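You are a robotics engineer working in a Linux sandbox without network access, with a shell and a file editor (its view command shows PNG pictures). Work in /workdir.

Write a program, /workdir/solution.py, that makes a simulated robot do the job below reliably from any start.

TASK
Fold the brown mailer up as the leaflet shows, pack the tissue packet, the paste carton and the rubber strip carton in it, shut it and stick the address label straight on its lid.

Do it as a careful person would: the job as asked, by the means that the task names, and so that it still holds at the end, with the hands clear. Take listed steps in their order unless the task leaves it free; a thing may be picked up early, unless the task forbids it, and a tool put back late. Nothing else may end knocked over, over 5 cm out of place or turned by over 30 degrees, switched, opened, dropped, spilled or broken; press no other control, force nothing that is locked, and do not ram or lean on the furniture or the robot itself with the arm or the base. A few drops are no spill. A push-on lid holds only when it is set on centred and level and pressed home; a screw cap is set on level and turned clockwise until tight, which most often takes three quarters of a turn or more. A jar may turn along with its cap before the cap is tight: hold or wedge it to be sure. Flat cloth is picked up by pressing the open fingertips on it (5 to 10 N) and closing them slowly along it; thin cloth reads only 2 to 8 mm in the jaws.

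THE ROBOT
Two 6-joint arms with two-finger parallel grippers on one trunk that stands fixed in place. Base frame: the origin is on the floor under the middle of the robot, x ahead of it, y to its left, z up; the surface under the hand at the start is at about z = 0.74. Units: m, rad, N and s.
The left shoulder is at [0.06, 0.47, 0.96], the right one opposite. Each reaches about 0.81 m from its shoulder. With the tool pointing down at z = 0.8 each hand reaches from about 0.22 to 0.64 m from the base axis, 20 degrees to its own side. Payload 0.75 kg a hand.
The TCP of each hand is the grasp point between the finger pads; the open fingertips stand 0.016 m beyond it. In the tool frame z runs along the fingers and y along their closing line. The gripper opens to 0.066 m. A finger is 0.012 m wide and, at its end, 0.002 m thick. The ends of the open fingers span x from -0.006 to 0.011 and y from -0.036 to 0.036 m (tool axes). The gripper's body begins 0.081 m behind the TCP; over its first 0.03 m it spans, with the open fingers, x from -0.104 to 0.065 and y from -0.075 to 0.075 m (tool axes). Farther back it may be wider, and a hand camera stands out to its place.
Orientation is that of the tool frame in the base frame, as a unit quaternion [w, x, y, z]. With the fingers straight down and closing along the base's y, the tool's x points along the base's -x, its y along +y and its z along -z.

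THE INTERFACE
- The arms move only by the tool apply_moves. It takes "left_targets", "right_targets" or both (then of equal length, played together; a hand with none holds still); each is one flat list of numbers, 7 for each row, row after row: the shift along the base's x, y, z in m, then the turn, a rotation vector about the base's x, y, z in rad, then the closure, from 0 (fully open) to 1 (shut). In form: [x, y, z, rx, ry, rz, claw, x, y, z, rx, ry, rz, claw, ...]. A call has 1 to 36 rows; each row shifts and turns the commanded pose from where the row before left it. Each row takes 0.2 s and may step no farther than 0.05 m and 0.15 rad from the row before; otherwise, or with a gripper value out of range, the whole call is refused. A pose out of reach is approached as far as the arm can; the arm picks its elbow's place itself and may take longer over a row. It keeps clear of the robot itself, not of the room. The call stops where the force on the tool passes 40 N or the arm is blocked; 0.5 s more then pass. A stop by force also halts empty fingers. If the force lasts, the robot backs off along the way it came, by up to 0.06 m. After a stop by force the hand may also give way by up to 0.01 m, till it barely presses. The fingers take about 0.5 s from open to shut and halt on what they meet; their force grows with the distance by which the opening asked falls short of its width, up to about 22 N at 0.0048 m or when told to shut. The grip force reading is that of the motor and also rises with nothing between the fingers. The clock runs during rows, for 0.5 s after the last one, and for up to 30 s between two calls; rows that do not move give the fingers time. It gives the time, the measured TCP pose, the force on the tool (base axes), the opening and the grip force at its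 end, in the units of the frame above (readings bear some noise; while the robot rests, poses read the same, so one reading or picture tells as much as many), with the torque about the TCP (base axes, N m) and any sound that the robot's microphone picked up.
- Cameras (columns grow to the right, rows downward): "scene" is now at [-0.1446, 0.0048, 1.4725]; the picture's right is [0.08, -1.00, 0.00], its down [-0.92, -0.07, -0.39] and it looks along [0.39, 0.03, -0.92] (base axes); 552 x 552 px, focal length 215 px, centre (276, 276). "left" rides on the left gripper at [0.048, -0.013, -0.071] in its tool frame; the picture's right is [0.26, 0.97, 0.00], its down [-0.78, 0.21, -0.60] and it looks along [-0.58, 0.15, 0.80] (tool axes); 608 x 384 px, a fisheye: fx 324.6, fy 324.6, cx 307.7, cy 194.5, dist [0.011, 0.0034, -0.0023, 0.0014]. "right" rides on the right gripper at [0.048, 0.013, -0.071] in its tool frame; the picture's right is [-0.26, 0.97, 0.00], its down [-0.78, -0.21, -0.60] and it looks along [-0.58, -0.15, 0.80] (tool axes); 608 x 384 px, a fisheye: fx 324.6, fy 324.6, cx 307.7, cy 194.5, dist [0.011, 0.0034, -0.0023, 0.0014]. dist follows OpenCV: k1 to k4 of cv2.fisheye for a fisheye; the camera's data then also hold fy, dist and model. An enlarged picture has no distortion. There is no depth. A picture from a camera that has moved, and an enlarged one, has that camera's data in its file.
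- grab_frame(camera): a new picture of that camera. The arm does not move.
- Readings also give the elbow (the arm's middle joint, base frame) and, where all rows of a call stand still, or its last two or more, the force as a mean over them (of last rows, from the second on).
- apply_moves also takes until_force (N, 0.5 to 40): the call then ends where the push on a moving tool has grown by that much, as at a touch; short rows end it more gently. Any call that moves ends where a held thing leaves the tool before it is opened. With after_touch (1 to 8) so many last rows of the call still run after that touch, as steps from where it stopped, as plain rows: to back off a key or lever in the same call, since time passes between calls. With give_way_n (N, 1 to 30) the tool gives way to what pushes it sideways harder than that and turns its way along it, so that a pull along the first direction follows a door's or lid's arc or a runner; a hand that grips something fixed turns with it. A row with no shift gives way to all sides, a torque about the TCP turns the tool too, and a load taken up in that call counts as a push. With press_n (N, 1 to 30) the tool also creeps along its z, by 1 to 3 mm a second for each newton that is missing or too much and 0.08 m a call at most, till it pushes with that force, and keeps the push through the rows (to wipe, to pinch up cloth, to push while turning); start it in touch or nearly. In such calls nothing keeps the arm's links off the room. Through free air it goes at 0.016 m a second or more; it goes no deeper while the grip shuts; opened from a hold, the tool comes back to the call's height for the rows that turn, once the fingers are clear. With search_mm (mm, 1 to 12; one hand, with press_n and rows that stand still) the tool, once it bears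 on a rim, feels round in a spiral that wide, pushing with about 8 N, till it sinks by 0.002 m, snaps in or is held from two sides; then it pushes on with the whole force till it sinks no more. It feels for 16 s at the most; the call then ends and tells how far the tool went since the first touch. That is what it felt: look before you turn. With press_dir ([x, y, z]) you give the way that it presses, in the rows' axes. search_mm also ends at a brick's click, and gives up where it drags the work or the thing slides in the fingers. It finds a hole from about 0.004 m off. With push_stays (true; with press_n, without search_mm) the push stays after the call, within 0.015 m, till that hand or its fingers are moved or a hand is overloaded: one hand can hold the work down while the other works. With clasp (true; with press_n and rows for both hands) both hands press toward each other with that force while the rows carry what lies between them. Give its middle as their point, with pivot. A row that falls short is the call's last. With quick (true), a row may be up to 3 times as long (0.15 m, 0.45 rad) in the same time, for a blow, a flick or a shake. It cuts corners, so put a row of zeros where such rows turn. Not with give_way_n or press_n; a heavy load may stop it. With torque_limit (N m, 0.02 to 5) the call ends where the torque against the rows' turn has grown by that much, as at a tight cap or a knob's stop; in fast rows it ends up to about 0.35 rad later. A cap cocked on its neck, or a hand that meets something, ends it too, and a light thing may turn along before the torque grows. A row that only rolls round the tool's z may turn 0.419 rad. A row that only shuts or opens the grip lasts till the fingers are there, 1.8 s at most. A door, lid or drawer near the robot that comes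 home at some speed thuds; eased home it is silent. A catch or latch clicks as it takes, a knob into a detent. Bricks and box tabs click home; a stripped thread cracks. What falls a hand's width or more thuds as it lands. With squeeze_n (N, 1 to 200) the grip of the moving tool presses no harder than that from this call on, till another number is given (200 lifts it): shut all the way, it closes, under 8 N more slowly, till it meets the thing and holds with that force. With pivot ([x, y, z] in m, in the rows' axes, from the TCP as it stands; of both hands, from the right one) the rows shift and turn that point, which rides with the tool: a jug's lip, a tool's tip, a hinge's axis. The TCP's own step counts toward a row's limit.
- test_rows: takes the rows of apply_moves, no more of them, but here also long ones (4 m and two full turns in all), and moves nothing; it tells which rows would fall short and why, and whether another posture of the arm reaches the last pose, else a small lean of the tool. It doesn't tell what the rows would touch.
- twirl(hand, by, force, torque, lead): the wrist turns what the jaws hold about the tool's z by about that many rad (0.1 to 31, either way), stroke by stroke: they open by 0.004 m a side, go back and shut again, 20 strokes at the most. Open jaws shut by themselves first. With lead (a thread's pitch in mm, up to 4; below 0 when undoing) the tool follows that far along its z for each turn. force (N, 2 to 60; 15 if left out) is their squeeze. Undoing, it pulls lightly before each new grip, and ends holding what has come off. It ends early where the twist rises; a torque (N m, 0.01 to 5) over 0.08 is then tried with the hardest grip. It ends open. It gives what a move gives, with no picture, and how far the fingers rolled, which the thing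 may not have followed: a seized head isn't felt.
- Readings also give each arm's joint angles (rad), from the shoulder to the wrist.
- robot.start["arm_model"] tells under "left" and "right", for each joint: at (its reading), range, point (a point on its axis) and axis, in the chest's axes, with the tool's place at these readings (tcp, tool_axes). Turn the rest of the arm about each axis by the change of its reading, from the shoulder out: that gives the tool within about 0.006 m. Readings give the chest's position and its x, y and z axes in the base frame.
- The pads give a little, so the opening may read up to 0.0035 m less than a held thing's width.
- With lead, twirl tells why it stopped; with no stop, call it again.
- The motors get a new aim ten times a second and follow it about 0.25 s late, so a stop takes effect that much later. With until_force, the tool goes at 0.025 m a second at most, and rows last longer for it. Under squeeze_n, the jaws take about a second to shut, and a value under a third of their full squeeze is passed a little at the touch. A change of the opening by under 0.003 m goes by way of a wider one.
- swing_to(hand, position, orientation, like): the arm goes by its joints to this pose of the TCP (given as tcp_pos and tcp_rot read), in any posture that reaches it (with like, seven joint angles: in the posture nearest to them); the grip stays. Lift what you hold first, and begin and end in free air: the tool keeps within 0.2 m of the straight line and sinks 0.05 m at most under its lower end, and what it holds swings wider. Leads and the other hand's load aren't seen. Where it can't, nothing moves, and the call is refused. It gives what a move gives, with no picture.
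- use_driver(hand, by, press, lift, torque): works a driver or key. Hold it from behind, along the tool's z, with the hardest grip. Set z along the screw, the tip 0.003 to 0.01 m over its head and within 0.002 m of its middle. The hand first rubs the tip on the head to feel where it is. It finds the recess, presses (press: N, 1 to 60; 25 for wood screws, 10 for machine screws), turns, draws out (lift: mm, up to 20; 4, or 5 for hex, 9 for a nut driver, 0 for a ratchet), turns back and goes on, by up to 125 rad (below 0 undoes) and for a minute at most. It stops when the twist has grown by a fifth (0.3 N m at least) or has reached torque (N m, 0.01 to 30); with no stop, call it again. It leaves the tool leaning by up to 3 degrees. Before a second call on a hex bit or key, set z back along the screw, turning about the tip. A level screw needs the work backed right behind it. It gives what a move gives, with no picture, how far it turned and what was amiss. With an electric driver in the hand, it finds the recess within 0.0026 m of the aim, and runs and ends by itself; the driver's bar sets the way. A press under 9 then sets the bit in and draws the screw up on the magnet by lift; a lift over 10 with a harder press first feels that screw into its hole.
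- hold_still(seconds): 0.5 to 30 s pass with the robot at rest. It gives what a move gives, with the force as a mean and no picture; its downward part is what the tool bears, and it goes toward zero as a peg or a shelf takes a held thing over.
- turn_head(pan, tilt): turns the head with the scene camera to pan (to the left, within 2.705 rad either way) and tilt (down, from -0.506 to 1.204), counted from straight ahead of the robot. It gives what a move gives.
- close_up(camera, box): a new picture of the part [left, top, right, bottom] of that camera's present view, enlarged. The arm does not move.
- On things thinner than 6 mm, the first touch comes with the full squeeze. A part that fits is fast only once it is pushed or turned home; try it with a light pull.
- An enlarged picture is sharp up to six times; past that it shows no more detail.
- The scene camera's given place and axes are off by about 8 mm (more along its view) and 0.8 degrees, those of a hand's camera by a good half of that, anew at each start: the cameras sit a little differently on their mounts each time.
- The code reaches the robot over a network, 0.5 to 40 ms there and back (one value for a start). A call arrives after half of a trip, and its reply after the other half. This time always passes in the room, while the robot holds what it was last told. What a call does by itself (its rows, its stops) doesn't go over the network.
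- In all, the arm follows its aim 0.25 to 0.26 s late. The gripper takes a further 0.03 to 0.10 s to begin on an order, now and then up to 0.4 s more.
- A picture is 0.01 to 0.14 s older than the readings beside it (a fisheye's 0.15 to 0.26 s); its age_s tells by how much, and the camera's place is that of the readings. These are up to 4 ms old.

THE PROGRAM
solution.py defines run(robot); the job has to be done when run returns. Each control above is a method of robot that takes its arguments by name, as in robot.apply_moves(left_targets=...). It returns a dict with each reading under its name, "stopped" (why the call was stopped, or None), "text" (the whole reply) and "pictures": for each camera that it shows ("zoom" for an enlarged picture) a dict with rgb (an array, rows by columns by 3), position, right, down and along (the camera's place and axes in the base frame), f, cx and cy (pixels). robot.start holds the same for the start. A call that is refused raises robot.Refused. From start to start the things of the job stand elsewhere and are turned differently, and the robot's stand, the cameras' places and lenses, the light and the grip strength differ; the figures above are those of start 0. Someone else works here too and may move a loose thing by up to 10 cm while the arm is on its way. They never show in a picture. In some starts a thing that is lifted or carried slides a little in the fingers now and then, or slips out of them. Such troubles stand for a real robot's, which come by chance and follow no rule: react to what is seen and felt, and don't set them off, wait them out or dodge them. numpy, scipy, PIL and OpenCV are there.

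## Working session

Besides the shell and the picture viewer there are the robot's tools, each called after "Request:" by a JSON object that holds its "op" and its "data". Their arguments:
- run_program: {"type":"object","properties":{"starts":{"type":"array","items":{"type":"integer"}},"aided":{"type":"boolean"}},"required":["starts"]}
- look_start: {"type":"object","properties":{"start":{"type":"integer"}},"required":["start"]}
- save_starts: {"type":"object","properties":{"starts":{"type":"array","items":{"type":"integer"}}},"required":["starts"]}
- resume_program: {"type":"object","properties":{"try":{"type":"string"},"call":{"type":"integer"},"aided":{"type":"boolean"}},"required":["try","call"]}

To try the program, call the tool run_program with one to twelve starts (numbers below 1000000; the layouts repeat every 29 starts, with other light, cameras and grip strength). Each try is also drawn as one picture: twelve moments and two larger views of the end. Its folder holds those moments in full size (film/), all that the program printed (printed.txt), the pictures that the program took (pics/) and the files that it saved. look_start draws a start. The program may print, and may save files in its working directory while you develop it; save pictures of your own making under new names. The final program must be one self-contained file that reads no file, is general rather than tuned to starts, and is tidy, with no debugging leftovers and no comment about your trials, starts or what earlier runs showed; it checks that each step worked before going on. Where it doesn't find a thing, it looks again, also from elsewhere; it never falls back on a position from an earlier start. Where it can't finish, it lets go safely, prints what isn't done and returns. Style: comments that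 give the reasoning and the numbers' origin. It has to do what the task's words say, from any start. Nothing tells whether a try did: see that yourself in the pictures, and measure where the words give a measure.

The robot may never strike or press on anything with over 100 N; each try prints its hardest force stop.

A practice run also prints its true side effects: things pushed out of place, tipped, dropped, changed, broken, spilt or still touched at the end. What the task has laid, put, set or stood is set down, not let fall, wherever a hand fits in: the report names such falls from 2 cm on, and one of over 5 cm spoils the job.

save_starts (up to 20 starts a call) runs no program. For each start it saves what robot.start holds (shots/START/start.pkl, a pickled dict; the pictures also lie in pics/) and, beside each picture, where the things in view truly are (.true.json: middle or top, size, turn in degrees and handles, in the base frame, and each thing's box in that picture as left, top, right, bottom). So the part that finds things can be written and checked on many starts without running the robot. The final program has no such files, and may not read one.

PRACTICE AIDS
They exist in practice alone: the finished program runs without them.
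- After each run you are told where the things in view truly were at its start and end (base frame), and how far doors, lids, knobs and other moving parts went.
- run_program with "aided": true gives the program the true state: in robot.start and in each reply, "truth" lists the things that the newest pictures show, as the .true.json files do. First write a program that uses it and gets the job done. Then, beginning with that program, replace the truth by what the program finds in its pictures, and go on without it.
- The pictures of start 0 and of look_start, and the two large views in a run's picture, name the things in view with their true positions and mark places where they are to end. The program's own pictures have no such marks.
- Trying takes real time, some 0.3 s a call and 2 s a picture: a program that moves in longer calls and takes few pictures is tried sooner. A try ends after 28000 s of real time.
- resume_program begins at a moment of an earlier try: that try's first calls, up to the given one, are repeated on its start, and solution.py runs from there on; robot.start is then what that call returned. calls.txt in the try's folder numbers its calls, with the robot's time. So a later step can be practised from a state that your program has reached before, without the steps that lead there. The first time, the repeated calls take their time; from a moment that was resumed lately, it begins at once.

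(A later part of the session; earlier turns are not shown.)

Request:
{"op": "resume_program", "data": {"try": "091_start3", "call": 267, "aided": true}}

```text
start 3: the program ran to its end; ended at 912 s after 76 calls; force stops 0; side effects: none; picture: runs/092_start3/film.png
truly, at the start (base frame, m): brown mailer middle [0.348, 0.025, 0.75], turned -90.0 degrees; tissue packet middle [0.453, 0.263, 0.757], turned 4.0 degrees; brown mailer inside top [0.352, 0.025, 0.752], turned -90.0 degrees; paste carton middle [0.427, 0.388, 0.758], turned 147.0 degrees; rubber strip carton middle [0.322, 0.302, 0.757], turned 105.0 degrees; address label middle [0.421, -0.295, 0.824], turned -90.0 degrees; brown mailer front wall middle [0.272, 0.025, 0.75], turned to 0.0 degrees (shut 90.0, open 0.0); brown mailer right front ear middle [0.273, -0.085, 0.75], turned to -0.0 degrees (shut 90.0, open 0.0); brown mailer left inner wall middle [0.348, 0.211, 0.75], turned to -0.0 degrees (shut 90.0, open 0.0); brown mailer right outer wall middle [0.348, -0.097, 0.75], turned to 0.0 degrees (shut 90.0, open 0.0); brown mailer right wall top middle [0.348, -0.13, 0.75], turned to -0.0 degrees (shut 90.0, open 0.0); brown mailer left wall top middle [0.348, 0.18, 0.75], turned to -0.0 degrees (shut 90.0, open 0.0); brown mailer back wall middle [0.425, 0.025, 0.75], turned to -0.0 degrees (shut 90.0, open 0.0); brown mailer left back ear middle [0.423, 0.136, 0.75], turned to 0.0 degrees (shut 90.0, open 0.0); brown mailer right back ear middle [0.423, -0.085, 0.75], turned to 0.0 degrees (shut 90.0, open 0.0); packing board middle [0.42, 0.025, 0.744], turned -90.0 degrees
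truly, at the end (base frame, m): brown mailer middle [0.397, 0.035, 0.75], turned -91.0 degrees; tissue packet middle [0.539, 0.353, 0.757], turned 90.0 degrees; brown mailer inside top [0.401, 0.035, 0.752], turned -91.0 degrees; paste carton middle [0.427, 0.389, 0.758], turned 147.0 degrees; rubber strip carton middle [0.328, 0.322, 0.757], turned 179.0 degrees; address label middle [0.421, -0.294, 0.824], turned -90.0 degrees; bare wing panel middle [0.39, -0.595, 0.753], turned 90.0 degrees; label feeder middle [0.482, -0.294, 0.786], turned -90.0 degrees; bare tail panel middle [0.39, -0.67, 0.753], turned -90.0 degrees; brown mailer left wall top middle [0.399, 0.125, 0.809], turned to 75.6 degrees (shut 90.0, open 0.0); brown mailer left lid wing middle [0.467, 0.133, 0.853], turned to 36.5 degrees (shut 90.0, open 0.0); brown mailer right inner wall middle [0.393, -0.151, 0.751], turned to 0.1 degrees (shut 90.0, open 0.0); ring weight middle [0.52, -0.61, 0.75], turned -90.0 degrees; brown mailer left front ear middle [0.373, 0.126, 0.777], turned to 89.4 degrees (shut 90.0, open 0.0); brown mailer left outer wall middle [0.399, 0.129, 0.78], turned to 89.7 degrees (shut 90.0, open 0.0); brown mailer left inner wall middle [0.399, 0.122, 0.782], turned to 103.5 degrees (shut 90.0, open 0.0)
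truly, parts that move: brown mailer front wall turns from 90 (shut) to 0 (open) degrees: 0 at the start, 0 to 146 on the way, 91.3 at the end; brown mailer right front ear turns from 90 (shut) to 0 (open) degrees: -0 at the start, -27.1 to 155.8 on the way, 91.3 at the end; brown mailer left inner wall turns from 90 (shut) to 0 (open) degrees: -0 at the start, -0 to 109.2 on the way, 103.5 at the end; brown mailer right outer wall turns from 90 (shut) to 0 (open) degrees: 0 at the start, 0 to 4 on the way, 0.3 at the end; brown mailer right wall top turns from 90 (shut) to 0 (open) degrees: -0 at the start, -0 to 0.1 on the way, 0 at the end; brown mailer left wall top turns from 90 (shut) to 0 (open) degrees: -0 at the start, -0 to 92.4 on the way, 75.6 at the end; brown mailer back wall turns from 90 (shut) to 0 (open) degrees: -0 at the start, -0 to 146.6 on the way, 71.8 at the end; brown mailer left back ear turns from 90 (shut) to 0 (open) degrees: 0 at the start, -24.1 to 149.1 on the way, 89.9 at the end
 L281 lo=47 (395 25 0)  
283 l[143 45 163] w0 F[4 -4 -4]  F=91 B=72 lw=16 rfe=91 rbe=90 box[1 1 1]
285 l[143 45 160] w0 F[1 -1 0] 
287 l[22 48 180] w0 F[-4 2 1]  F=92 B=93 Lid=7 Tk=7 rw=-11 tilt2
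       F=92 B=93 Lid=7 Tk=7 lw=16 rw=-11 lp[32 107] tp[22 153] box[1 2 1] tilt2
289 l[27 47 179] w0 F[-2 0 1]  Tk=4 rw=-6 box[0 2 1] tilt3
       F=92 B=93 Lid=6 Tk=4 lw=16 rw=-6 lp[33 107] tp[24 153] box[0 2 1] tilt3
291 l[88 46 217] w0 F[-2 1 1]  F=90 B=87 Lid=2 Tk=2
       F=90 B=87 Lid=2 Tk=2 rw=-5 rp[53 104] tp[53 151] box[0 3 1]
293 l[-122 405 219] w0 F[-4 2 6] 
 L295 B=87 (395 28 1)  
297 l[-24 184 42] w0 F[-2 2 4]  lfe=91 lbe=87 lo=45 box[0 1 0]
299 l[-24 183 47] w0 F[2 -1 -3] 
301 l[-20 129 97] w0 F[2 -3 -1]  lo=71 lt=4 li=4 lw=38 B=77
       F=90 B=77 lw=38 lp[69 102] box[0 1 0]
303 l[-12 86 96] w27 F[1 -1 -2]  lbe=90 lo=90 lt=18 li=13 lw=43 B=65
       F=90 B=65 lw=43 lp[89 95] box[0 1 0]
305 l[-4 74 63] w49 F[4 -1 -4]  lt=68
       F=90 B=65 lw=43 lp[89 95] box[0 1 0]
307 l[3 74 35] w45 F[5 -1 -1]  lo=88 lt=92 li=35
       F=90 B=65 lw=43 lp[89 95] box[0 1 0]
   STOP 309 row 15 (left hand): the held thing left the tool; the comma
     in ['roll_side', 'fold_side'] l[5 86 22] w14 F[4 -9 -3]
311 l[7 83 20] w20 F[1 -1 -2]  lo=90 lt=79 li=87
       F=90 B=66 box[1 1 0]
   STOP 313 row 5 (left hand): the held thing left the tool; the comman
     in ['roll_side', 'fold_side'] l[6 88 19] w12 F[7 -11 -5]
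315 l[7 88 19] w12 F[-2 0 0]  lt=70 li=109 box[1 2 0]
       F=90 B=66 lw=43 lp[88 96] box[1 2 0]
   SOUND 318 heard: click
 L323 B=67 lw=44 lo=89 (396 28 -0)  
<left 325>The mailer is folded, packed, shut and labelled.
331 r[85 -69 33] w0 F[2 7 2]  B=69 lt=80 li=99 rw=-2 box[6 6 5] tilt2
332 r[85 -68 33] w0 F[1 5 2]  box[7 7 5] tilt2
333 r[85 -67 33] w0 F[-1 2 0]  tilt2
334 r[85 -67 34] w0 F[-1 2 0]  tilt2
335 r[74 -68 48] w0 F[-5 3 -2]  B=72 rw=-4 box[5 7 5] tilt10
       F=91 B=72 rw=-4 rp[60 119] box[5 7 5] tilt10
336 r[64 -73 50] w0 F[-7 8 -4]  rw=-7 box[1 3 2] tilt11
       F=91 B=72 rw=-7 rp[58 122] box[1 3 2] tilt11
338 r[56 -79 55] w0 F[-1 -9 5]  lt=76 li=104 box[-1 2 0] tilt13
 L342 B=72 lw=38 (393 36 -2)
```

```bash
cd /workdir; ls; wc -l src/*.py; cat src/g_sides.py
```

```text
__pycache__
build.sh
dev
last.sh
mont.py
my
pics
runs
shots
solution.py
src
start0
   407 src/a_motion.py
   189 src/b_vision.py
    60 src/c_mailer.py
   134 src/c_shapes.py
    61 src/c_view_mailer.py
   152 src/d_space.py
   165 src/e_calib.py
   114 src/e_watch.py
   194 src/f_fold.py
   235 src/g_sides.py
   110 src/h_pack.py
   183 src/i_lid.py
    70 src/j_label.py
    90 src/k_job.py
  2164 total


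# ---------------------------------------------------------------- ears and side walls

PACK_PLACE = 0.37, 0.015  # midway between the shoulders, where both hands reach all of the mailer


class Builder(Folder):

    def arm_on(self, s):
        return self.left if s > 0 else self.right

    def fold_ear(self, s, wall):
        """Push an ear round its crease with the shut fingertips, low down, where the soft wall gives least."""
        B, hand, ear, k = self.box, self.arm_on(s), f"{self.arm_on(s).name} {wall} ear", 1 if wall == "back" else -1

        def pose(angle, first, last, roll):
            R, t = folded(ear, {wall: self.angles[wall], ear: angle})
            pitch = np.interp(angle, [60, 140], [first, last])
            axes = B.axes @ side_on(s, np.interp(angle, [90, 160], [0, min(0, 8 * k)]), pitch) @ Rz(rad(roll * s))
            behind = 2 + 3 * abs(np.sin(rad(angle)))
            return B(R @ [k * 69, 121 * s, -behind] + t), axes, 0, B.axes @ R @ EZ * np.clip((angle - rest) / 8, 0, 2)

        # The back wall isn't held and gives way by some degrees.
        rest, top = self.angles.get(ear, 0), 153 if wall == "front" else 160
        how = self.pick(hand, [(first, last, roll) for roll in (0, -10, -20) for first in (42, 50) for last in (32, 27, 38)],
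                        lambda c: [pose(angle, *c) for angle in (rest - 28, 60, 100, top)])
        push = lambda angle: pose(angle, *how)
        tip, axes = push(rest - 28)[:2]
        # It comes in from farther behind, so as not to meet the ear end on.
        self.go(self.travel(hand, tip - axes[:, 2] * 0.035 + B.axes @ EX * k * 0.014, axes, 0).wait(1).to(tip, speed=0.06), within=0.002)
        self.sweep(hand, push, rest - 28, top, 5)
        self.dwell(5)
        self.sweep(hand, push, top, 72, 10, loaded=False)
        self.angles[ear] = 86
        self.play(Path(hand).by(-axes[:, 2] * 0.015), free=True)

    def open_ears(self, s):
        return [wall for wall in ("front", "back") if self.angles.get(f"{self.arm_on(s).name} {wall} ear", 0) < 74]

    def fold_ears(self, s):
        """The holding hand first sets the mailer square, for folding the walls has turned it."""
        holder, square = self.arm_on(-s), Frame(WORK_X + 0.005, self.blank.origin[1])
        self.grip_front(holder)
        if abs(self.box.yaw) > 0.04 or np.linalg.norm(self.box.origin - square.origin) > 0.012:
            self.play(Path(holder).to(self.carry(holder, square, 0.012), speed=0.04).to(push=-EZ * 7))
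        for wall in self.open_ears(s):
            self.look(self.arm_on(s))
            self.angles["front"] = 90
            self.fold_ear(s, wall)
        self.leave_front(holder)
        self.park(holder)

    def grip_front(self, arm, y=48):
        """Pinch the front wall from above, which stands it upright, and press its crease on the mat."""
        B, s = self.box, arm.side
        tip = B(-48, y * s, 44)
        axes = self.pick(arm, [B.axes @ leaning(s, out, 0, 90) for out in (34, 28, 40, 22, 46)], lambda R: [(tip, R)])
        back = B.axes @ EX * MM * min(0, self.angles["front"] - 88) * 0.4
        self.go(self.travel(arm, tip + back - axes[:, 2] * 0.03, axes, 0.045).to(tip + back), within=0.002)
        self.play(Path(arm).to(gap=0.003, speed=0.06, steps=5).to(gap=0).wait(2).to(tip, push=-EZ * 7, steps=4))
        self.angles["front"] = 90
        # The wall is now where the fingers are.
        arm.goal = arm.pose()[0]
        self.box = Frame(*B(B.local(arm.goal)[0] + 47.5, 0, 0)[:2], B.yaw)

    def stand_back(self, arm):
        """Push the lid from behind: a back wall that leans out holds its ears too high for the side wall."""
        B, s, rest = self.box, arm.side, self.angles["back"]
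        behind = lambda angle, up=0: B(on_panel("back", {"back": angle}, [232, 45 * s, -5]) + EZ * up)
        axes = self.pick(arm, [B.axes @ leaning(s, out, toward) for toward in (0, 10, 20) for out in (25, 38, 15, 50)],
                         lambda R: [(behind(rest - 12, 40), R), (behind(104), R)])
        self.go(self.travel(arm, behind(rest - 12, 40), axes, 0).to(behind(rest - 12)), within=0.004)
        self.play(Path(arm).to(behind(88), speed=0.08).to(behind(104), speed=0.04).wait(10).to(behind(80), speed=0.08).by(EZ * 0.04))
        self.angles["back"] = 84

    def force_back(self, arm):
        """Push the back wall itself upright, where its ears rub too hard for a push on the lid."""
        B, s, rest = self.box, arm.side, self.angles["back"]

        def pose(angle, ahead, pitch):
            R, t = folded("back", {"back": angle})
            return B(R @ [94, 62 * s, -3] + t), B.axes @ side_on(s, ahead, pitch), 0, B.axes @ R @ EZ * np.interp(angle, [rest, rest + 8], [0, 5])

        how = self.pick(arm, [(ahead, pitch) for ahead in (-30, -20, -10) for pitch in (30, 38)], lambda c: [pose(a, *c) for a in (rest - 16, 92)])
        tip, axes = pose(rest - 16, *how)[:2]
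        self.go(self.travel(arm, tip - axes[:, 2] * 0.03, axes, 0).to(tip), within=0.003)
        self.sweep(arm, lambda angle: pose(angle, *how), rest - 16, 92, 2)
        self.dwell(2)
        self.angles["back"] = 87
        self.play(Path(arm).to(push=0).by(B.axes @ EX * 0.012).by(-axes[:, 2] * 0.03), free=True)

    def set_right(self):
        """If a mishap has shifted the open mailer or pushed its back wall out, put that right; True if so."""
        shifted = abs(self.box.yaw) > 0.1 or np.linalg.norm(self.box.origin[:2] - PACK_PLACE) > 0.025
        if not shifted and self.angles["back"] > 82:
            return False
        holder = self.left if self.box.yaw < 0 else self.right
        self.grip_front(holder)
        self.carry_to_pack(holder)
        if self.angles["back"] <= 82:
            self.force_back(self.other(holder))
        self.leave_front(holder)
        return True

    def on_flap(self, s, turned):
        """Where a fingertip bears on the side flap when that has turned so far in all, and its push."""
        outer, top, inner = (f"{self.arm_on(s).name} {part}" for part in ("outer", "top", "inner"))
        # The creases give one after the other: the one with the longest lever first.
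        first, second = min(turned, 90), np.interp(turned, [90, 105, 192], [0, 8, 90])
        R, t = folded(inner, {outer: first, top: second, inner: turned - first - second})
        return (R @ [np.interp(turned, [40, 200], [-24, 5]), np.interp(turned, [200, 238, 268], [194, 206, 202]) * s, 0] + t,
                R @ EZ * np.interp(turned, [90, 100, 225, 245], [1, 2.3, 2.3, 0]) + EZ * np.interp(turned, [240, 255], [0, 2]))

    def carry(self, holder, to, height):
        """Lift the mailer by its front wall and take it over frame `to`; gives the hand's place for setting it down."""
        held, axes = to(self.box.local(holder.goal)), to.axes @ self.box.axes.T @ holder.goal_axes
        self.play(Path(holder).to(push=0).by(EZ * height, speed=0.05).to(held + EZ * height, axes, speed=0.05), free=True)
        self.settle(holder, within=0.002)
        self.box = to
        return held

    def carry_to_pack(self, holder):
        """Leaves the front wall leaning out as far as its ears allow, which gives the tuck 5 mm more room."""
        self.play(Path(holder).to(self.carry(holder, Frame(*PACK_PLACE), 0.012), speed=0.04).to(push=-EZ * 5)
                  .by(-EX * 0.004, axes=Ry(rad(-5)) @ holder.goal_axes, steps=4))

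    def leave_front(self, holder):
        self.play(Path(holder).to(push=0).to(gap=0.03).wait(2).by(-holder.goal_axes[:, 2] * 0.035), free=True)

    def raise_side(self, s, holder, to):
        """The holder lifts the mailer, so that a finger gets under the side flap's end, and sets it down at `to`."""
        held, B, hand = self.carry(holder, to, 0.033), to, self.arm_on(s)

        def lift(turned):
            axes = B.axes @ leaning(s, np.interp(turned, [15, 60], [20, 11]), np.interp(turned, [15, 90], [2, 15]))
            at, push = self.on_flap(s, turned)
            return B(at) - finger(axes, OPENING, EY * s), axes, OPENING, B.axes @ push

        beside = lambda turned, out, up: lift(turned)[0] + B.axes @ [0, out * s * MM, up * MM]
        self.go(self.travel(hand, beside(9, 31, 45), lift(9)[1], OPENING).to(beside(9, 30, 12), speed=0.06)
                .to(beside(9, 25, -2), speed=0.04), within=0.002)
        self.play(Path(hand).to(lift(9)[0], steps=8), Path(holder).wait(5).to(held, steps=6).to(push=-EZ * 7))
        self.sweep(hand, lift, 9, 96, 4)
        self.dwell(2)
        self.sweep(hand, lift, 96, 36, 8, loaded=False)
        self.play(Path(hand).to(beside(36, 14, 10)).to(beside(36, 14, 50)), free=True)
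        self.angles[hand.name + " outer"] = 48

    def over_flap(self, s, turned):
        """The hand's pose with one finger turning the side flap, while the other backs the outer wall."""
        # The hand leans toward the robot as it sinks, which keeps its camera off the lid.
        B, out = self.box, np.interp(turned, [175, 240, 268], [21, -2, 5])
        axes = B.axes @ leaning(s, out, np.interp(turned, [170, 212], [12, 32]))
        at, push = self.on_flap(s, turned)
        gap = max(0, np.interp(turned, [160, 180], [100, 95.5]) - at[1] * s) / np.cos(rad(out)) * MM * (turned > 100)
        return B(at) - finger(axes, gap, -EY * s), axes, gap, B.axes @ push

    def astride_flap(self, s, angle):
        """The open hand astride a flap that has sprung back curled, one finger behind its outer wall."""
        B, outer = self.box, self.arm_on(s).name + " outer"
        axes = B.axes @ leaning(s, np.interp(angle, [35, 90], [50, 21]), 14)
        return B(on_panel(outer, {outer: angle}, [-4, 133 * s, -2.5])) - finger(axes, OPENING, EY * s), axes, OPENING, np.zeros(3)

    def roll_side(self, s):
        """Roll the flap over the ears and down their inside."""
        B, hand = self.box, self.arm_on(s)
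        roll, start = lambda turned: self.over_flap(s, turned), self.angles[hand.name + " outer"] - 20
        if self.angles[hand.name + " top"] + self.angles[hand.name + " inner"] < 45:
            tip, axes = roll(start)[:2]
            self.go(self.travel(hand, tip + B.axes @ [0, 0.022 * s, 0.04], axes, 0).by(B.axes @ [0, -0.012 * s, -0.035]).to(tip), within=0.003)
        else:
            tip, axes = self.astride_flap(s, start + 8)[:2]
            self.go(self.travel(hand, tip - axes[:, 2] * 0.05, axes, OPENING), within=0.003)
            self.play(Path(hand).to(tip, speed=0.06))
            self.sweep(hand, lambda angle: self.astride_flap(s, angle), start + 8, 90, 4)
            start = 185
            self.play(Path(hand).to(*roll(start), speed=0.04))
        self.sweep(hand, roll, start, 268, 4)

    def seat_tab(self, s):
        """Pinch the double wall. Tilting the shut jaws shears its inner half up or down, and so works the tab into its slot."""
        hand = self.arm_on(s)
        tilt = lambda out: self.box.axes @ leaning(s, out, 32)
        self.play(Path(hand).to(gap=0).wait(3))
        for _ in range(3):
            # 9.6 mm is the finished wall's thickness; while it is thicker, the tab is stuck on the floor short of its slot.
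            if hand.width > 0.011:
                at = hand.pose()[0]
                self.play(Path(hand).to(at, gap=hand.width + 0.002, push=0).wait(2).to(np.r_[at[:2], MAT_Z + 0.012], tilt(-5), steps=4).wait(1)
                          .to(gap=0).wait(4).to(axes=tilt(6), steps=5).wait(2))
        if not self.clicked:
            self.play(Path(hand).to(hand.pose()[0], push=-EZ * 8).to(axes=tilt(-12), steps=8).wait(2))
        # The rolling may have shifted the mailer; the wall is where the fingers are.
        at = hand.pose()[0]
        B = self.box = Frame(*self.box(0, self.box.local(at)[1] - 89.5 * s, 0)[:2], self.box.yaw)
        self.angles.update({f"{hand.name} {part}": 90 for part in ("outer", "top", "inner")})
        self.play(Path(hand).to(at, push=0).to(gap=0.03).to(B(5, 89.5 * s, 22), tilt(0)).to(B(-12, 89.5 * s, 72)), free=True)

    def press_side(self, s):
        """A tab that hasn't clicked is held up by the back ear; a press on the wall's top pulls that ear down."""
        B, hand = self.box, self.arm_on(s)
        for y in (87, 85, 89):
            if not self.clicked:
                self.go(Path(hand).to(B(0, y * s, 70), B.axes @ leaning(s, 8, 22), 0))
                self.play(Path(hand).to(B(0, y * s, 62), speed=0.02).to(push=-EZ * 12).wait(3))
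                self.let_go(hand, 0.01)

    def fold_side(self, s):
        hand, holder = self.arm_on(s), self.arm_on(-s)
        self.grip_front(holder)
        # With the left flap out of the way, the mailer can be set farther from the feeder.
        # It needs that most where it has been drawn forward, past the feeder's low peeling plate to its reel.
        y = self.box.origin[1] if s > 0 else max(self.blank.origin[1] + 0.025 * (self.blank.origin[0] < 0.32), PACK_PLACE[1])
        if self.angles.get(hand.name + " outer", 0) < 30:
            self.raise_side(s, holder, Frame(WORK_X + 0.005, y))
        self.look(hand)
        if self.angles[hand.name + " outer"] < 30:
            raise Blocked("the flap didn't rise")
        for push in (self.stand_back, self.force_back):
            if self.angles["back"] < (84 if push == self.stand_back else 78):
                push(hand)
                self.look(hand)
        self.clicked = False
        try:
            self.roll_side(s)
            self.seat_tab(s)
            self.press_side(s)
        finally:
            self.locked[s] |= self.clicked
        self.park(hand)
        if all(self.locked.values()):
            self.carry_to_pack(holder)
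        self.leave_front(holder)
        self.park(holder)
```

```bash
cd /workdir; cat dev/e1.py; cat dev/harness.py; cat dev/e8.py; ls runs | tail -15
```

```text
class T(Trace):
    def stand_back(c,a): c.talk=1; c.pics=('scene',); Trace.stand_back(c,a)
    def seat_tab(c,s):
        c.talk=0; c.pics=(); Trace.seat_tab(c,s)
    def play(c,*p,**k):
        if c.talk and not k.get('free') and len(p)==1 and len(p[0])>14:
            q=p[0]
            for i in range(0,len(q),12):
                r=Path(q.arm); r.extend(q[i:i+12]); r.end=r[-1]; Trace.play(c,r); print('      ',lidstate(c))
        else: Trace.play(c,*p,**k)
def run(robot):
    c=restore(robot,'091_start3','ears',T); c.robot.strict=False; c.work(c.plan()[6:7])
    c.pics=(); c.grip_front(c.left); c.talk=1; c.force_back(c.right); c.talk=0; c.leave_front(c.left); c.look()
"""Dev only: call counting, checkpoints for resume_program, truth printing."""
import pickle, glob, os, time
from PIL import Image
np.set_printoptions(precision=1, suppress=True, linewidth=200)
class Counted:
    def __init__(s, robot, n=0):
        s._r=robot; s.n=n; s.start=robot.start; s.Refused=robot.Refused; s.truth={}; s.t=0; s.strict=True; s.note(robot.start)
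    def note(s,r):
        for t in r.get('truth',[]) or []: s.truth[t['name']]=dict(t,n=s.n)
        s.t=r.get('t',s.t)
    def __getattr__(s,k):
        f=getattr(s._r,k)
        def g(**kw):
            r=f(**kw); s.n+=1; s.note(r)
            if r.get('stopped'):
                print('   STOP',s.n,r['stopped'][11:70])
                if s.strict: raise SystemExit
            for l in r.get('text','').split('\n'):
                if 'sound' in l.lower() or 'click' in l.lower(): print('   SOUND',s.n,l[:150])
            if k=='apply_moves' and ('short' in r['text'] or 'reach' in r['text']): print('   TEXT',s.n,[l for l in r['text'].split('\n') if 'short' in l or 'reach' in l][0][:200])
            return r
        return g
def ckpt(c,name):
    c.take(c.robot.hold_still(seconds=0.5))
    rb=c.robot; c.robot=None
    pickle.dump((rb.n,{k:(v if not isinstance(v,(Arm,tuple)) or k=='head' else None) for k,v in c.__dict__.items() if k not in('left','right','arms')},c.left.__dict__,c.right.__dict__),open(f'ck_{name}.pkl','wb')) if False else None
    import io
    class P(pickle.Pickler):
        def reducer_override(s,o):
            if isinstance(o,type) and globals().get(o.__name__) is o and o.__module__==Arm.__module__: return eval,("__import__('builtins')._G[%r]"%o.__name__,)
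            return NotImplemented
    with open(f'ck_{name}.pkl','wb') as f: P(f).dump((rb.n,c))
    c.robot=rb; print(f'<{name} {rb.n}>',end='')
def restore(robot,run,name,cls=None):
    import builtins; builtins._G=globals()
    n,c=pickle.load(open(glob.glob(f'/workdir/runs/{run}*/ck_{name}.pkl')[0],'rb'))
    if cls: c.__class__=cls
    if not hasattr(c,'angles'): c.angles={}
    c.robot=Counted(robot,n); c.take(robot.start)
    for a in c.arms:
        if not hasattr(a,'push'): a.push=np.zeros(3); a.loaded_q=a.goal_q.copy()
    return c
SHORT={'front wall':'F','back wall':'B','lid':'Lid','tuck flap':'Tk','left front ear':'lfe','right front ear':'rfe','left back ear':'lbe','right back ear':'rbe','left outer wall':'lo','left wall top':'lt','left inner wall':'li','right outer wall':'ro','right wall top':'rt','right inner wall':'ri','left lid wing':'lw','right lid wing':'rw'}
SEEN={}
def state(c):
    T=c.robot.truth; out=[]
    for k,v in SHORT.items():
        t=T.get('brown mailer '+k)
        if t and t['n']>=c.robot.n-1 and abs(t['now']-SEEN.get(k,0))>1.5: SEEN[k]=t['now']; out.append(f"{v}={t['now']:.0f}")
    m=T.get('brown mailer')
    if m: out.append('box%s yaw%.0f tilt%s'%(c.blank.local(np.array(m['centre'])).round(1),m['yaw']+90,m['tilt']))
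    return ' '.join(out)
def show(c,tag,hands=(),save=True):
    v=c.scene_view(c.box([[-110,160,0],[-110,-160,0],[130,0,150]])); k=len(glob.glob('s_*.png'))
    Image.fromarray(v.rgb).save(f's_{k:02d}_{tag}.png')
    print(tag,'|',state(c),'|',' '.join('%s tip%s err%s w%.1f'%(a.name[0],c.box.local(a.pose()[0]),a.error()/MM,a.width/MM) for a in c.arms if a.goal[2]<0.96))
    for a in hands: Image.fromarray(c.picture(a.name).rgb).save(f's_{k:02d}_{tag}_{a.name[0]}.png')
    return v
def sync_truth(c):
    c.picture('scene'); m=c.robot.truth['brown mailer']; c.box=Frame(*(np.array(m['centre'][:2])+c.truth_off),rad(m['yaw']+90))
def lean(a,out,ahead=0,roll=0):
    return Rx(rad(-out*a.side))@Ry(rad(ahead))@Rz(rad(roll*a.side))@DOWN
def ang(c,k):
    t=c.robot.truth.get('brown mailer '+{v:n for n,v in SHORT.items()}[k])
    return t['now'] if t and t['n']>=c.robot.n-1 else np.nan
def Fest(a): return a.felt()
def zoom(c,a,p,tag,half=32):
    v=View(c.robot.grab_frame(camera=a.name)['pictures'][a.name]) if not hasattr(c,'_hv') else c._hv
    c._hv=v; v.place,v.axes=camera_pose(a,a.q+a.offset); at=np.clip(v.project(np.asarray(p)),half,v.size-half)
    z=c.picture(a.name,[*(at-half),*(at+half)]); Image.fromarray(z.rgb).save(f"s_{len(glob.glob('s_*.png')):02d}_{tag}.png")
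def tsync(c):
    c.picture('scene'); m=c.robot.truth['brown mailer']
    if not hasattr(c,'truth_off'): c.truth_off=np.array([0.003,-0.005])
    c.box=Frame(*(np.array(m['centre'][:2])+c.truth_off),rad(m['yaw']+90)); return c.box

LONG={'front':'F','back':'B','lid':'Lid','tuck':'Tk',**{f'{n} {k}':n[0]+v for n in('left','right') for k,v in(('front ear','fe'),('back ear','be'),('outer','o'),('top','t'),('inner','i'),('wing','w'))}}
TOP=[globals()[k] for k in('Job','Labeller','Closer','Packer','Builder','Folder') if k in globals()][0]
class Dev(TOP):
    leaflet=None; clicks=0
    def look(c,*arms,tag='look'):
        c.park(*arms); c.picture('scene'); m=c.robot.truth['brown mailer']
        if not hasattr(c,'truth_off'): c.truth_off=c.blank.origin[:2]-np.array(getattr(c,'truth0',[0.341,-0.026]))
        c.box=Frame(*(np.array(m['centre'][:2])+c.truth_off),rad(m['yaw']+90))
        if not hasattr(c,'angles'): c.angles={}
        for k,v in LONG.items():
            t=c.robot.truth.get('brown mailer '+{v:n for n,v in SHORT.items()}[v])
            if t: c.angles[k]=t['now']
        if np.isfinite(backang(c)): c.angles['back']=backang(c)
        print(tag,' '.join('%s=%.0f'%(LONG[k],v) for k,v in c.angles.items() if abs(v)>0.6),state(c).split('box')[-1])
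        c.goods={}
        for k in GOODS:
            t=c.robot.truth.get(k)
            if t: c.goods[k]=Frame(*(np.array(t['centre'][:2])+c.truth_off),rad(t['yaw']))
        if m['tilt']>5: raise SystemExit
    def play(c,*p,**k):
        r=Folder.play(c,*p,**k)
        if getattr(c,"talk",0)>bool(k.get("free")) or max(np.linalg.norm(q.arm.error()) for q in p)>0.018: print('    ',' '.join('%s %s F%s'%(q.arm.name[0],c.box.local(q.arm.pose()[0]),q.arm.felt()) for q in p),state(c))
        return r
    def route(c,arm,*k):
        cl=c.room(arm).clearance(*arm_balls(arm.side,k[1]+arm.offset,k[2]))
        if cl<-0.001: print('    END CLEARANCE',arm.name,round(cl,3))
        t0=time.process_time(); w=Folder.route(c,arm,*k)
        if len(w)>2 and getattr(c,'talk',0): print('    route',arm.name,len(w),'%.1fs'%(time.process_time()-t0))
        return w
def begin(robot):
    c=Dev(Counted(robot)); c.calibrate()
    c.truth0=c.robot.truth['brown mailer']['centre'][:2]
    if c.truth0[0]<0.26: c.leaflet=Frame(*c.blank(360,0,0)[:2])
    elif c.truth0[0]<0.29: c.leaflet=Frame(*c.blank(295,0,0)[:2])
    print('blank',c.blank.origin/MM,c.truth0); return c
def backang(c,n0=None):
    """Back wall's angle from where lid, wings or tuck are (the wall itself is often hidden from the truth list)."""
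    T=c.robot.truth; m=T['brown mailer']; F=Frame(*m['centre'][:2],rad(m['yaw']+90)); n0=n0 or c.robot.n-1
    t=T.get('brown mailer back wall')
    if t and t['n']>=n0: return t['now']
    A={k:T['brown mailer '+{v:n for n,v in SHORT.items()}[v]]['now'] for k,v in LONG.items() if 'brown mailer '+{v:n for n,v in SHORT.items()}[v] in T}
    for k,pn,at in(('lid','lid',151.3),('tuck flap','tuck',223.5),('right lid wing','right wing',151),('left lid wing','left wing',151)):
        t=T.get('brown mailer '+k)
        if t and t['n']>=n0:
            p=F.local(np.array(t['centre'])); m=on_panel(pn,{**A,'back':0},[at,0 if 'wing' not in k else 106*(1 if 'left' in k else -1),1.3])
            return np.degrees(np.arctan2(p[2]-1.3,p[0]-47.5)-np.arctan2(m[2]-1.3,m[0]-47.5))
    return np.nan

def goods(c):
    c.picture('scene')
    for k in GOODS:
        t=c.robot.truth[k]; print('  ',k[:6],c.box.local(np.array(t['centre'])+[*c.truth_off,0]),t['yaw'],'tilt',t.get('tilt'),'' if t['n']>=c.robot.n-1 else 'stale')

def vdata(v): return dict(png=cv2.imencode('.png',v.rgb)[1],position=v.place,right=v.axes[:,0],down=v.axes[:,1],along=v.axes[:,2],f=v.f[0],fy=v.f[1],cx=v.centre[0]+.5,cy=v.centre[1]+.5,dist=v.dist)
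def fr(f): return None if f is None else (*f.origin[:2],f.yaw)
def log(c,kind,v,**kw):
    pickle.dump(dict(kind=kind,view=vdata(v),n=c.robot.n,box=fr(c.box),blank=fr(c.blank),angles=dict(c.angles),goods={k:fr(f) for k,f in c.goods.items()},label=fr(c.label),arms=[(a.q+a.offset,a.width) for a in c.arms],truth=c.robot.truth,off=c.truth_off,**kw),open('d_%03d_%s.pkl'%(c.robot.n,kind),'wb'))
def extent(c):
    P=np.concatenate([on_panel(k,c.angles,[[*p,0] for p in v[3]]) for k,v in PANELS.items()])
    return c.box(np.concatenate([P+[25*i,25*j,0] for i in(1,-1) for j in(1,-1)]))
def tframe(c,name,add=0):
    t=c.robot.truth[name]; return Frame(*(np.array(t['centre'][:2])+c.truth_off),rad(t['yaw']+add))
def true_angles(T,n0):
    A={}; m=T['brown mailer']; F=Frame(*m['centre'][:2],rad(m['yaw']+90))
    for k,s in LONG.items():
        t=T.get('brown mailer '+{v:n for n,v in SHORT.items()}[s])
        if t and t['n']>=n0: A[k]=t['now']
    for w,sg in(('front',-1),('back',1)):
        for side in('left','right'):
            t=T.get(f'brown mailer {side} {w} ear')
            if w not in A and t and t['n']>=n0:
                p=F.local(np.array(t['pivot'])); A[w]=np.degrees(np.arctan2(p[2]-1.3,sg*p[0]-47.5))
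    return A
class Aided(TOP):
    """Real vision; the truth is only printed beside it, and pictures are logged."""
    said={}; seen={}; leaflet=None; clicked=False; tries=5; carried=None; label=None; goods={}; truth_off=np.zeros(2)
    def scene_view(c,p): c.v=TOP.scene_view(c,p); return c.v
    def hand_view(c,a): c.v=TOP.hand_view(c,a); return c.v
    def log(c,kind,**kw): log(c,kind,c.v,**kw)
    def __getstate__(c): return {k:v for k,v in c.__dict__.items() if k!='v'}
    def calibrate(c):
        TOP.calibrate(c); print('blank',c.blank.origin[:2]/MM,c.nsights,[a.mount_fit for a in c.arms])
        if c.robot.truth: c.truth0=c.robot.truth['brown mailer']['centre'][:2]; c.truth_off=c.blank.origin[:2]-np.array(c.truth0)
    def solve_offsets(c,s): c.nsights=[len(v) for v in s.values()]; return TOP.solve_offsets(c,s)
    def regain(c,gaps):
        import inspect
        print('     in',[f.function for f in inspect.stack(0)[1:7] if f.function not in('play','go','settle','sweep','achieve','work','<lambda>')],*['%s%s w%.0f F%s'%(a.name[0],c.box.local(a.pose()[0]).round(),a.width/MM,a.force.round()) for a in gaps])
        TOP.regain(c,gaps)
    def look(c,*arms):
        was=dict(box=fr(c.box),angles=dict(c.angles),seen=dict(c.seen))
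        try: TOP.look(c,*arms)
        finally:
            n0=c.robot.n; T={}; d=''
            if c.robot.truth:
                c.picture('scene'); T=true_angles(c.robot.truth,n0); m=c.robot.truth['brown mailer']; F=tframe(c,'brown mailer',90); e=F.local(c.box.origin)[:2]
                if np.linalg.norm(e)>3 or abs(F.yaw-c.box.yaw)>0.025: d='d%s%.1f'%(e,np.degrees(c.box.yaw-F.yaw))
                if m['tilt']>2: d+=' TILT%d'%m['tilt']
            c.log('look',n0=n0,was=was)
            inside=lambda k:c.locked.get({'l':1,'r':-1}.get(k[0]) if ' ' in k else 0) and k.split()[-1] in('ear','top','inner')
            wrong=lambda k:not inside(k) and abs(T.get(k,c.angles[k])-c.angles[k])>(2 if 'wing' in k and c.angles[k]>60 else 6); new=lambda k:not inside(k) and abs(c.angles[k]-c.said.get(k,0))>(4 if c.angles[k]>12 else 12)
            print(' L%d'%n0,' '.join('%s=%.0f'%(LONG[k],v)+('/%.0f'%T[k] if wrong(k) else '') for k,v in c.angles.items() if new(k) or wrong(k)),'(%.0f %.0f %.0f)'%(*c.box.origin[:2]/MM,np.degrees(c.box.yaw)),d,'q%.2f'%LAST['q'] if LAST['q']<0.68 else '')
            c.said={k:v if new(k) else c.said.get(k,0) for k,v in c.angles.items()}
    def off(c,k,f,add=0,tol=5):
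        if c.robot.truth.get(k,{'n':-9})['n']>=c.robot.n-3:
            F=tframe(c,k,add); e=F.local(f.origin)[:2]; a=(np.degrees(f.yaw-F.yaw)+90)%180-90
            if np.linalg.norm(e)>tol or abs(a)>3: print('   off',k[:6],e,'%.0f'%a)
    def find_goods(c):
        c.log('goods') if False else None; v=[]; sv=c.scene_view
        c.scene_view=lambda p:(v.append(sv(p)),v[-1])[1]
        try: return TOP.find_goods(c)
        finally:
            del c.scene_view; log(c,'goods',v[0])
            for k,f in c.goods.items(): c.off(k,f,tol=9)
    def spot(c,name):
        try: TOP.spot(c,name)
        finally: c.log('spot',name=name)
        c.off(name,c.goods[name],tol=8)
    def note(c,tag): pass
    def view_from_above(c,*a): print('   ABOVE',c.robot.n); return TOP.view_from_above(c,*a)
    def find_white(c,*a,**k):
        f=TOP.find_white(c,*a,**k); c.log('white',args=(fr(a[0]),*a[1:])); 
        if f is not None: c.off('address label',f,90,8 if a[2]==LABEL_Z else 3)
        if a[2]!=LABEL_Z and f is not None: print('   white z%d'%a[2],'' if f is None else '%s %.1f'%(c.box.local(f.origin)[:2],np.degrees(f.yaw-c.box.yaw)))
        return f
    def spot_label(c):
        try: TOP.spot_label(c)
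        finally: c.log('spotlabel')
        c.off('address label',c.label,90,8)
    def settle(c,*arms,**k):
        e0=[a.error()/MM for a in arms]; ok=TOP.settle(c,*arms,**k)
        if not ok: print('   UNSETTLED',c.robot.n,*['%s at%s e0%s e%s'%(a.name[0],c.box.local(a.goal),e,a.error()/MM) for a,e in zip(arms,e0)])
        return ok
    def route(c,arm,*k):
        cl=c.room(arm).clearance(*arm_balls(arm.side,k[1]+arm.offset,k[2]))
        if cl<-0.003: print('    END CLEARANCE',c.robot.n,arm.name,round(cl,3))
        return TOP.route(c,arm,*k)
    def mark(c,name):
        if name in('shut','label') and c.robot.truth: c.picture('scene'); c.dwell(.5); print('  ',lidstate(c))
        if name=='packed' and c.robot.truth:
            c.picture('scene'); print('  ',*['%s%s%.0f/%s'%(k[0],c.box.local(tframe(c,k).origin)[:2],np.degrees(tframe(c,k).yaw-c.box.yaw)%180,c.robot.truth[k]['tilt']) for k in GOODS])
        ckpt(c,name)
    def achieve(c,what,done,step):
        global TRIES; TRIES=c.tries+2*('goods' in what or 'back' in what); n=c.robot.n
        TOP.achieve(c,what,done,step); tag=TAGS[[s[0] for s in c.plan()].index(what)]
        if tag and c.robot.n>n: c.mark(tag)
TAGS=['','aside','back','walls','','ears','left','right','packed','flaps','shut','label']
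LAST={'q':1}; _fit=fit_mailer
def fit_mailer(*a): r=_fit(*a); LAST['q']=r[2]; return r
def onward(c,tag):
    if not hasattr(c,'locked'): c.locked={1:TAGS.index(tag)>=6,-1:TAGS.index(tag)>=7}
    c.robot.strict=False; c.work(c.plan()[TAGS.index(tag)+1:])
class Trace(Aided):
    """Prints hands and truth after every call while c.talk is set."""
    talk=0; pics=()
    def play(c,*p,**k):
        try: return Aided.play(c,*p,**k)
        finally:
            if c.talk:
                T=c.robot.truth; A=true_angles(T,c.robot.n); F=tframe(c,'brown mailer',90); o=''
                for n,v in A.items():
                    if abs(v-SEEN.get(n,0))>1.9: SEEN[n]=v; o+=' %s=%.0f'%(LONG[n],v)
                b=np.r_[c.box.local(F.origin)[:2],np.degrees(F.yaw-c.box.yaw)]
                if abs(b-SEEN.get('box',0)).max()>1: SEEN['box']=b; o+=' box%s'%b.round()
                if T['brown mailer']['tilt']>1: o+=' tilt%d'%T['brown mailer']['tilt']
                print(c.robot.n,*['%s%s w%.0f F%s'%(q.arm.name[0],c.box.local(q.arm.pose()[0]).round(),q.arm.width/MM,q.arm.felt().round()) for q in p],o)
                for a in c.pics: Image.fromarray((c.picture(a) if a!='scene' else c.view_of(c.box,130,40)).rgb).save(f"s_{len(glob.glob('s_*.png')):02d}_{c.robot.n}.png")
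np.set_printoptions(formatter={'float_kind':lambda v:('%.1f'%v).replace('.0','') if abs(v)>=.05 else '0'})
def lidstate(c):
    T=c.robot.truth; n0=c.robot.n; A=true_angles(T,n0); F=tframe(c,'brown mailer',90); m=T['brown mailer']; F0=Frame(*m['centre'][:2],rad(m['yaw']+90))
    o=' '.join('%s=%.0f'%(LONG[k],A[k]) for k in('front','back','lid','tuck','left wing','right wing') if k in A)
    for k in('left lid wing','right lid wing','tuck flap'):
        t=T.get('brown mailer '+k)
        if t and t['n']>=n0 and not(k[0]=='r' and ' lp' in o): o+=' %sp%s'%(k[0],F0.local(np.array(t['pivot']))[::2].round())
    return o+' box%s'%np.r_[c.box.local(F.origin)[:2],np.degrees(F.yaw-c.box.yaw)].round()+(' tilt%d'%m['tilt'] if m['tilt']>1 else '')
class Lid(Aided):
    talk=0; chunk=7
    def play(c,*p,**k):
        if not c.talk: return Aided.play(c,*p,**k)
        n=max(len(q) for q in p); m=n if k.get('free') else c.chunk
        for i in range(0,n,m):
            ps=[]
            for q in p:
                r=Path(q.arm); r.extend(q.wait(n-len(q))[i:i+m]); r.end=r[-1]; ps.append(r)
            Aided.play(c,*ps,**k)
            if not k.get('free') or c.talk>1: print(c.robot.n,*['%s%s F%s'%(q.arm.name[0],c.box.local(q.arm.pose()[0]).round(),q.arm.felt().round()) for q in p],lidstate(c))
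def run(robot):
    c=Aided(Counted(robot)); c.robot.strict=False
    c.work(c.plan())
087_start7
088_start23
089_start27
090_start27
091_start0
091_start1
091_start11
091_start14
091_start15
091_start18
091_start28
091_start3
091_start5
091_start8
092_start3
```

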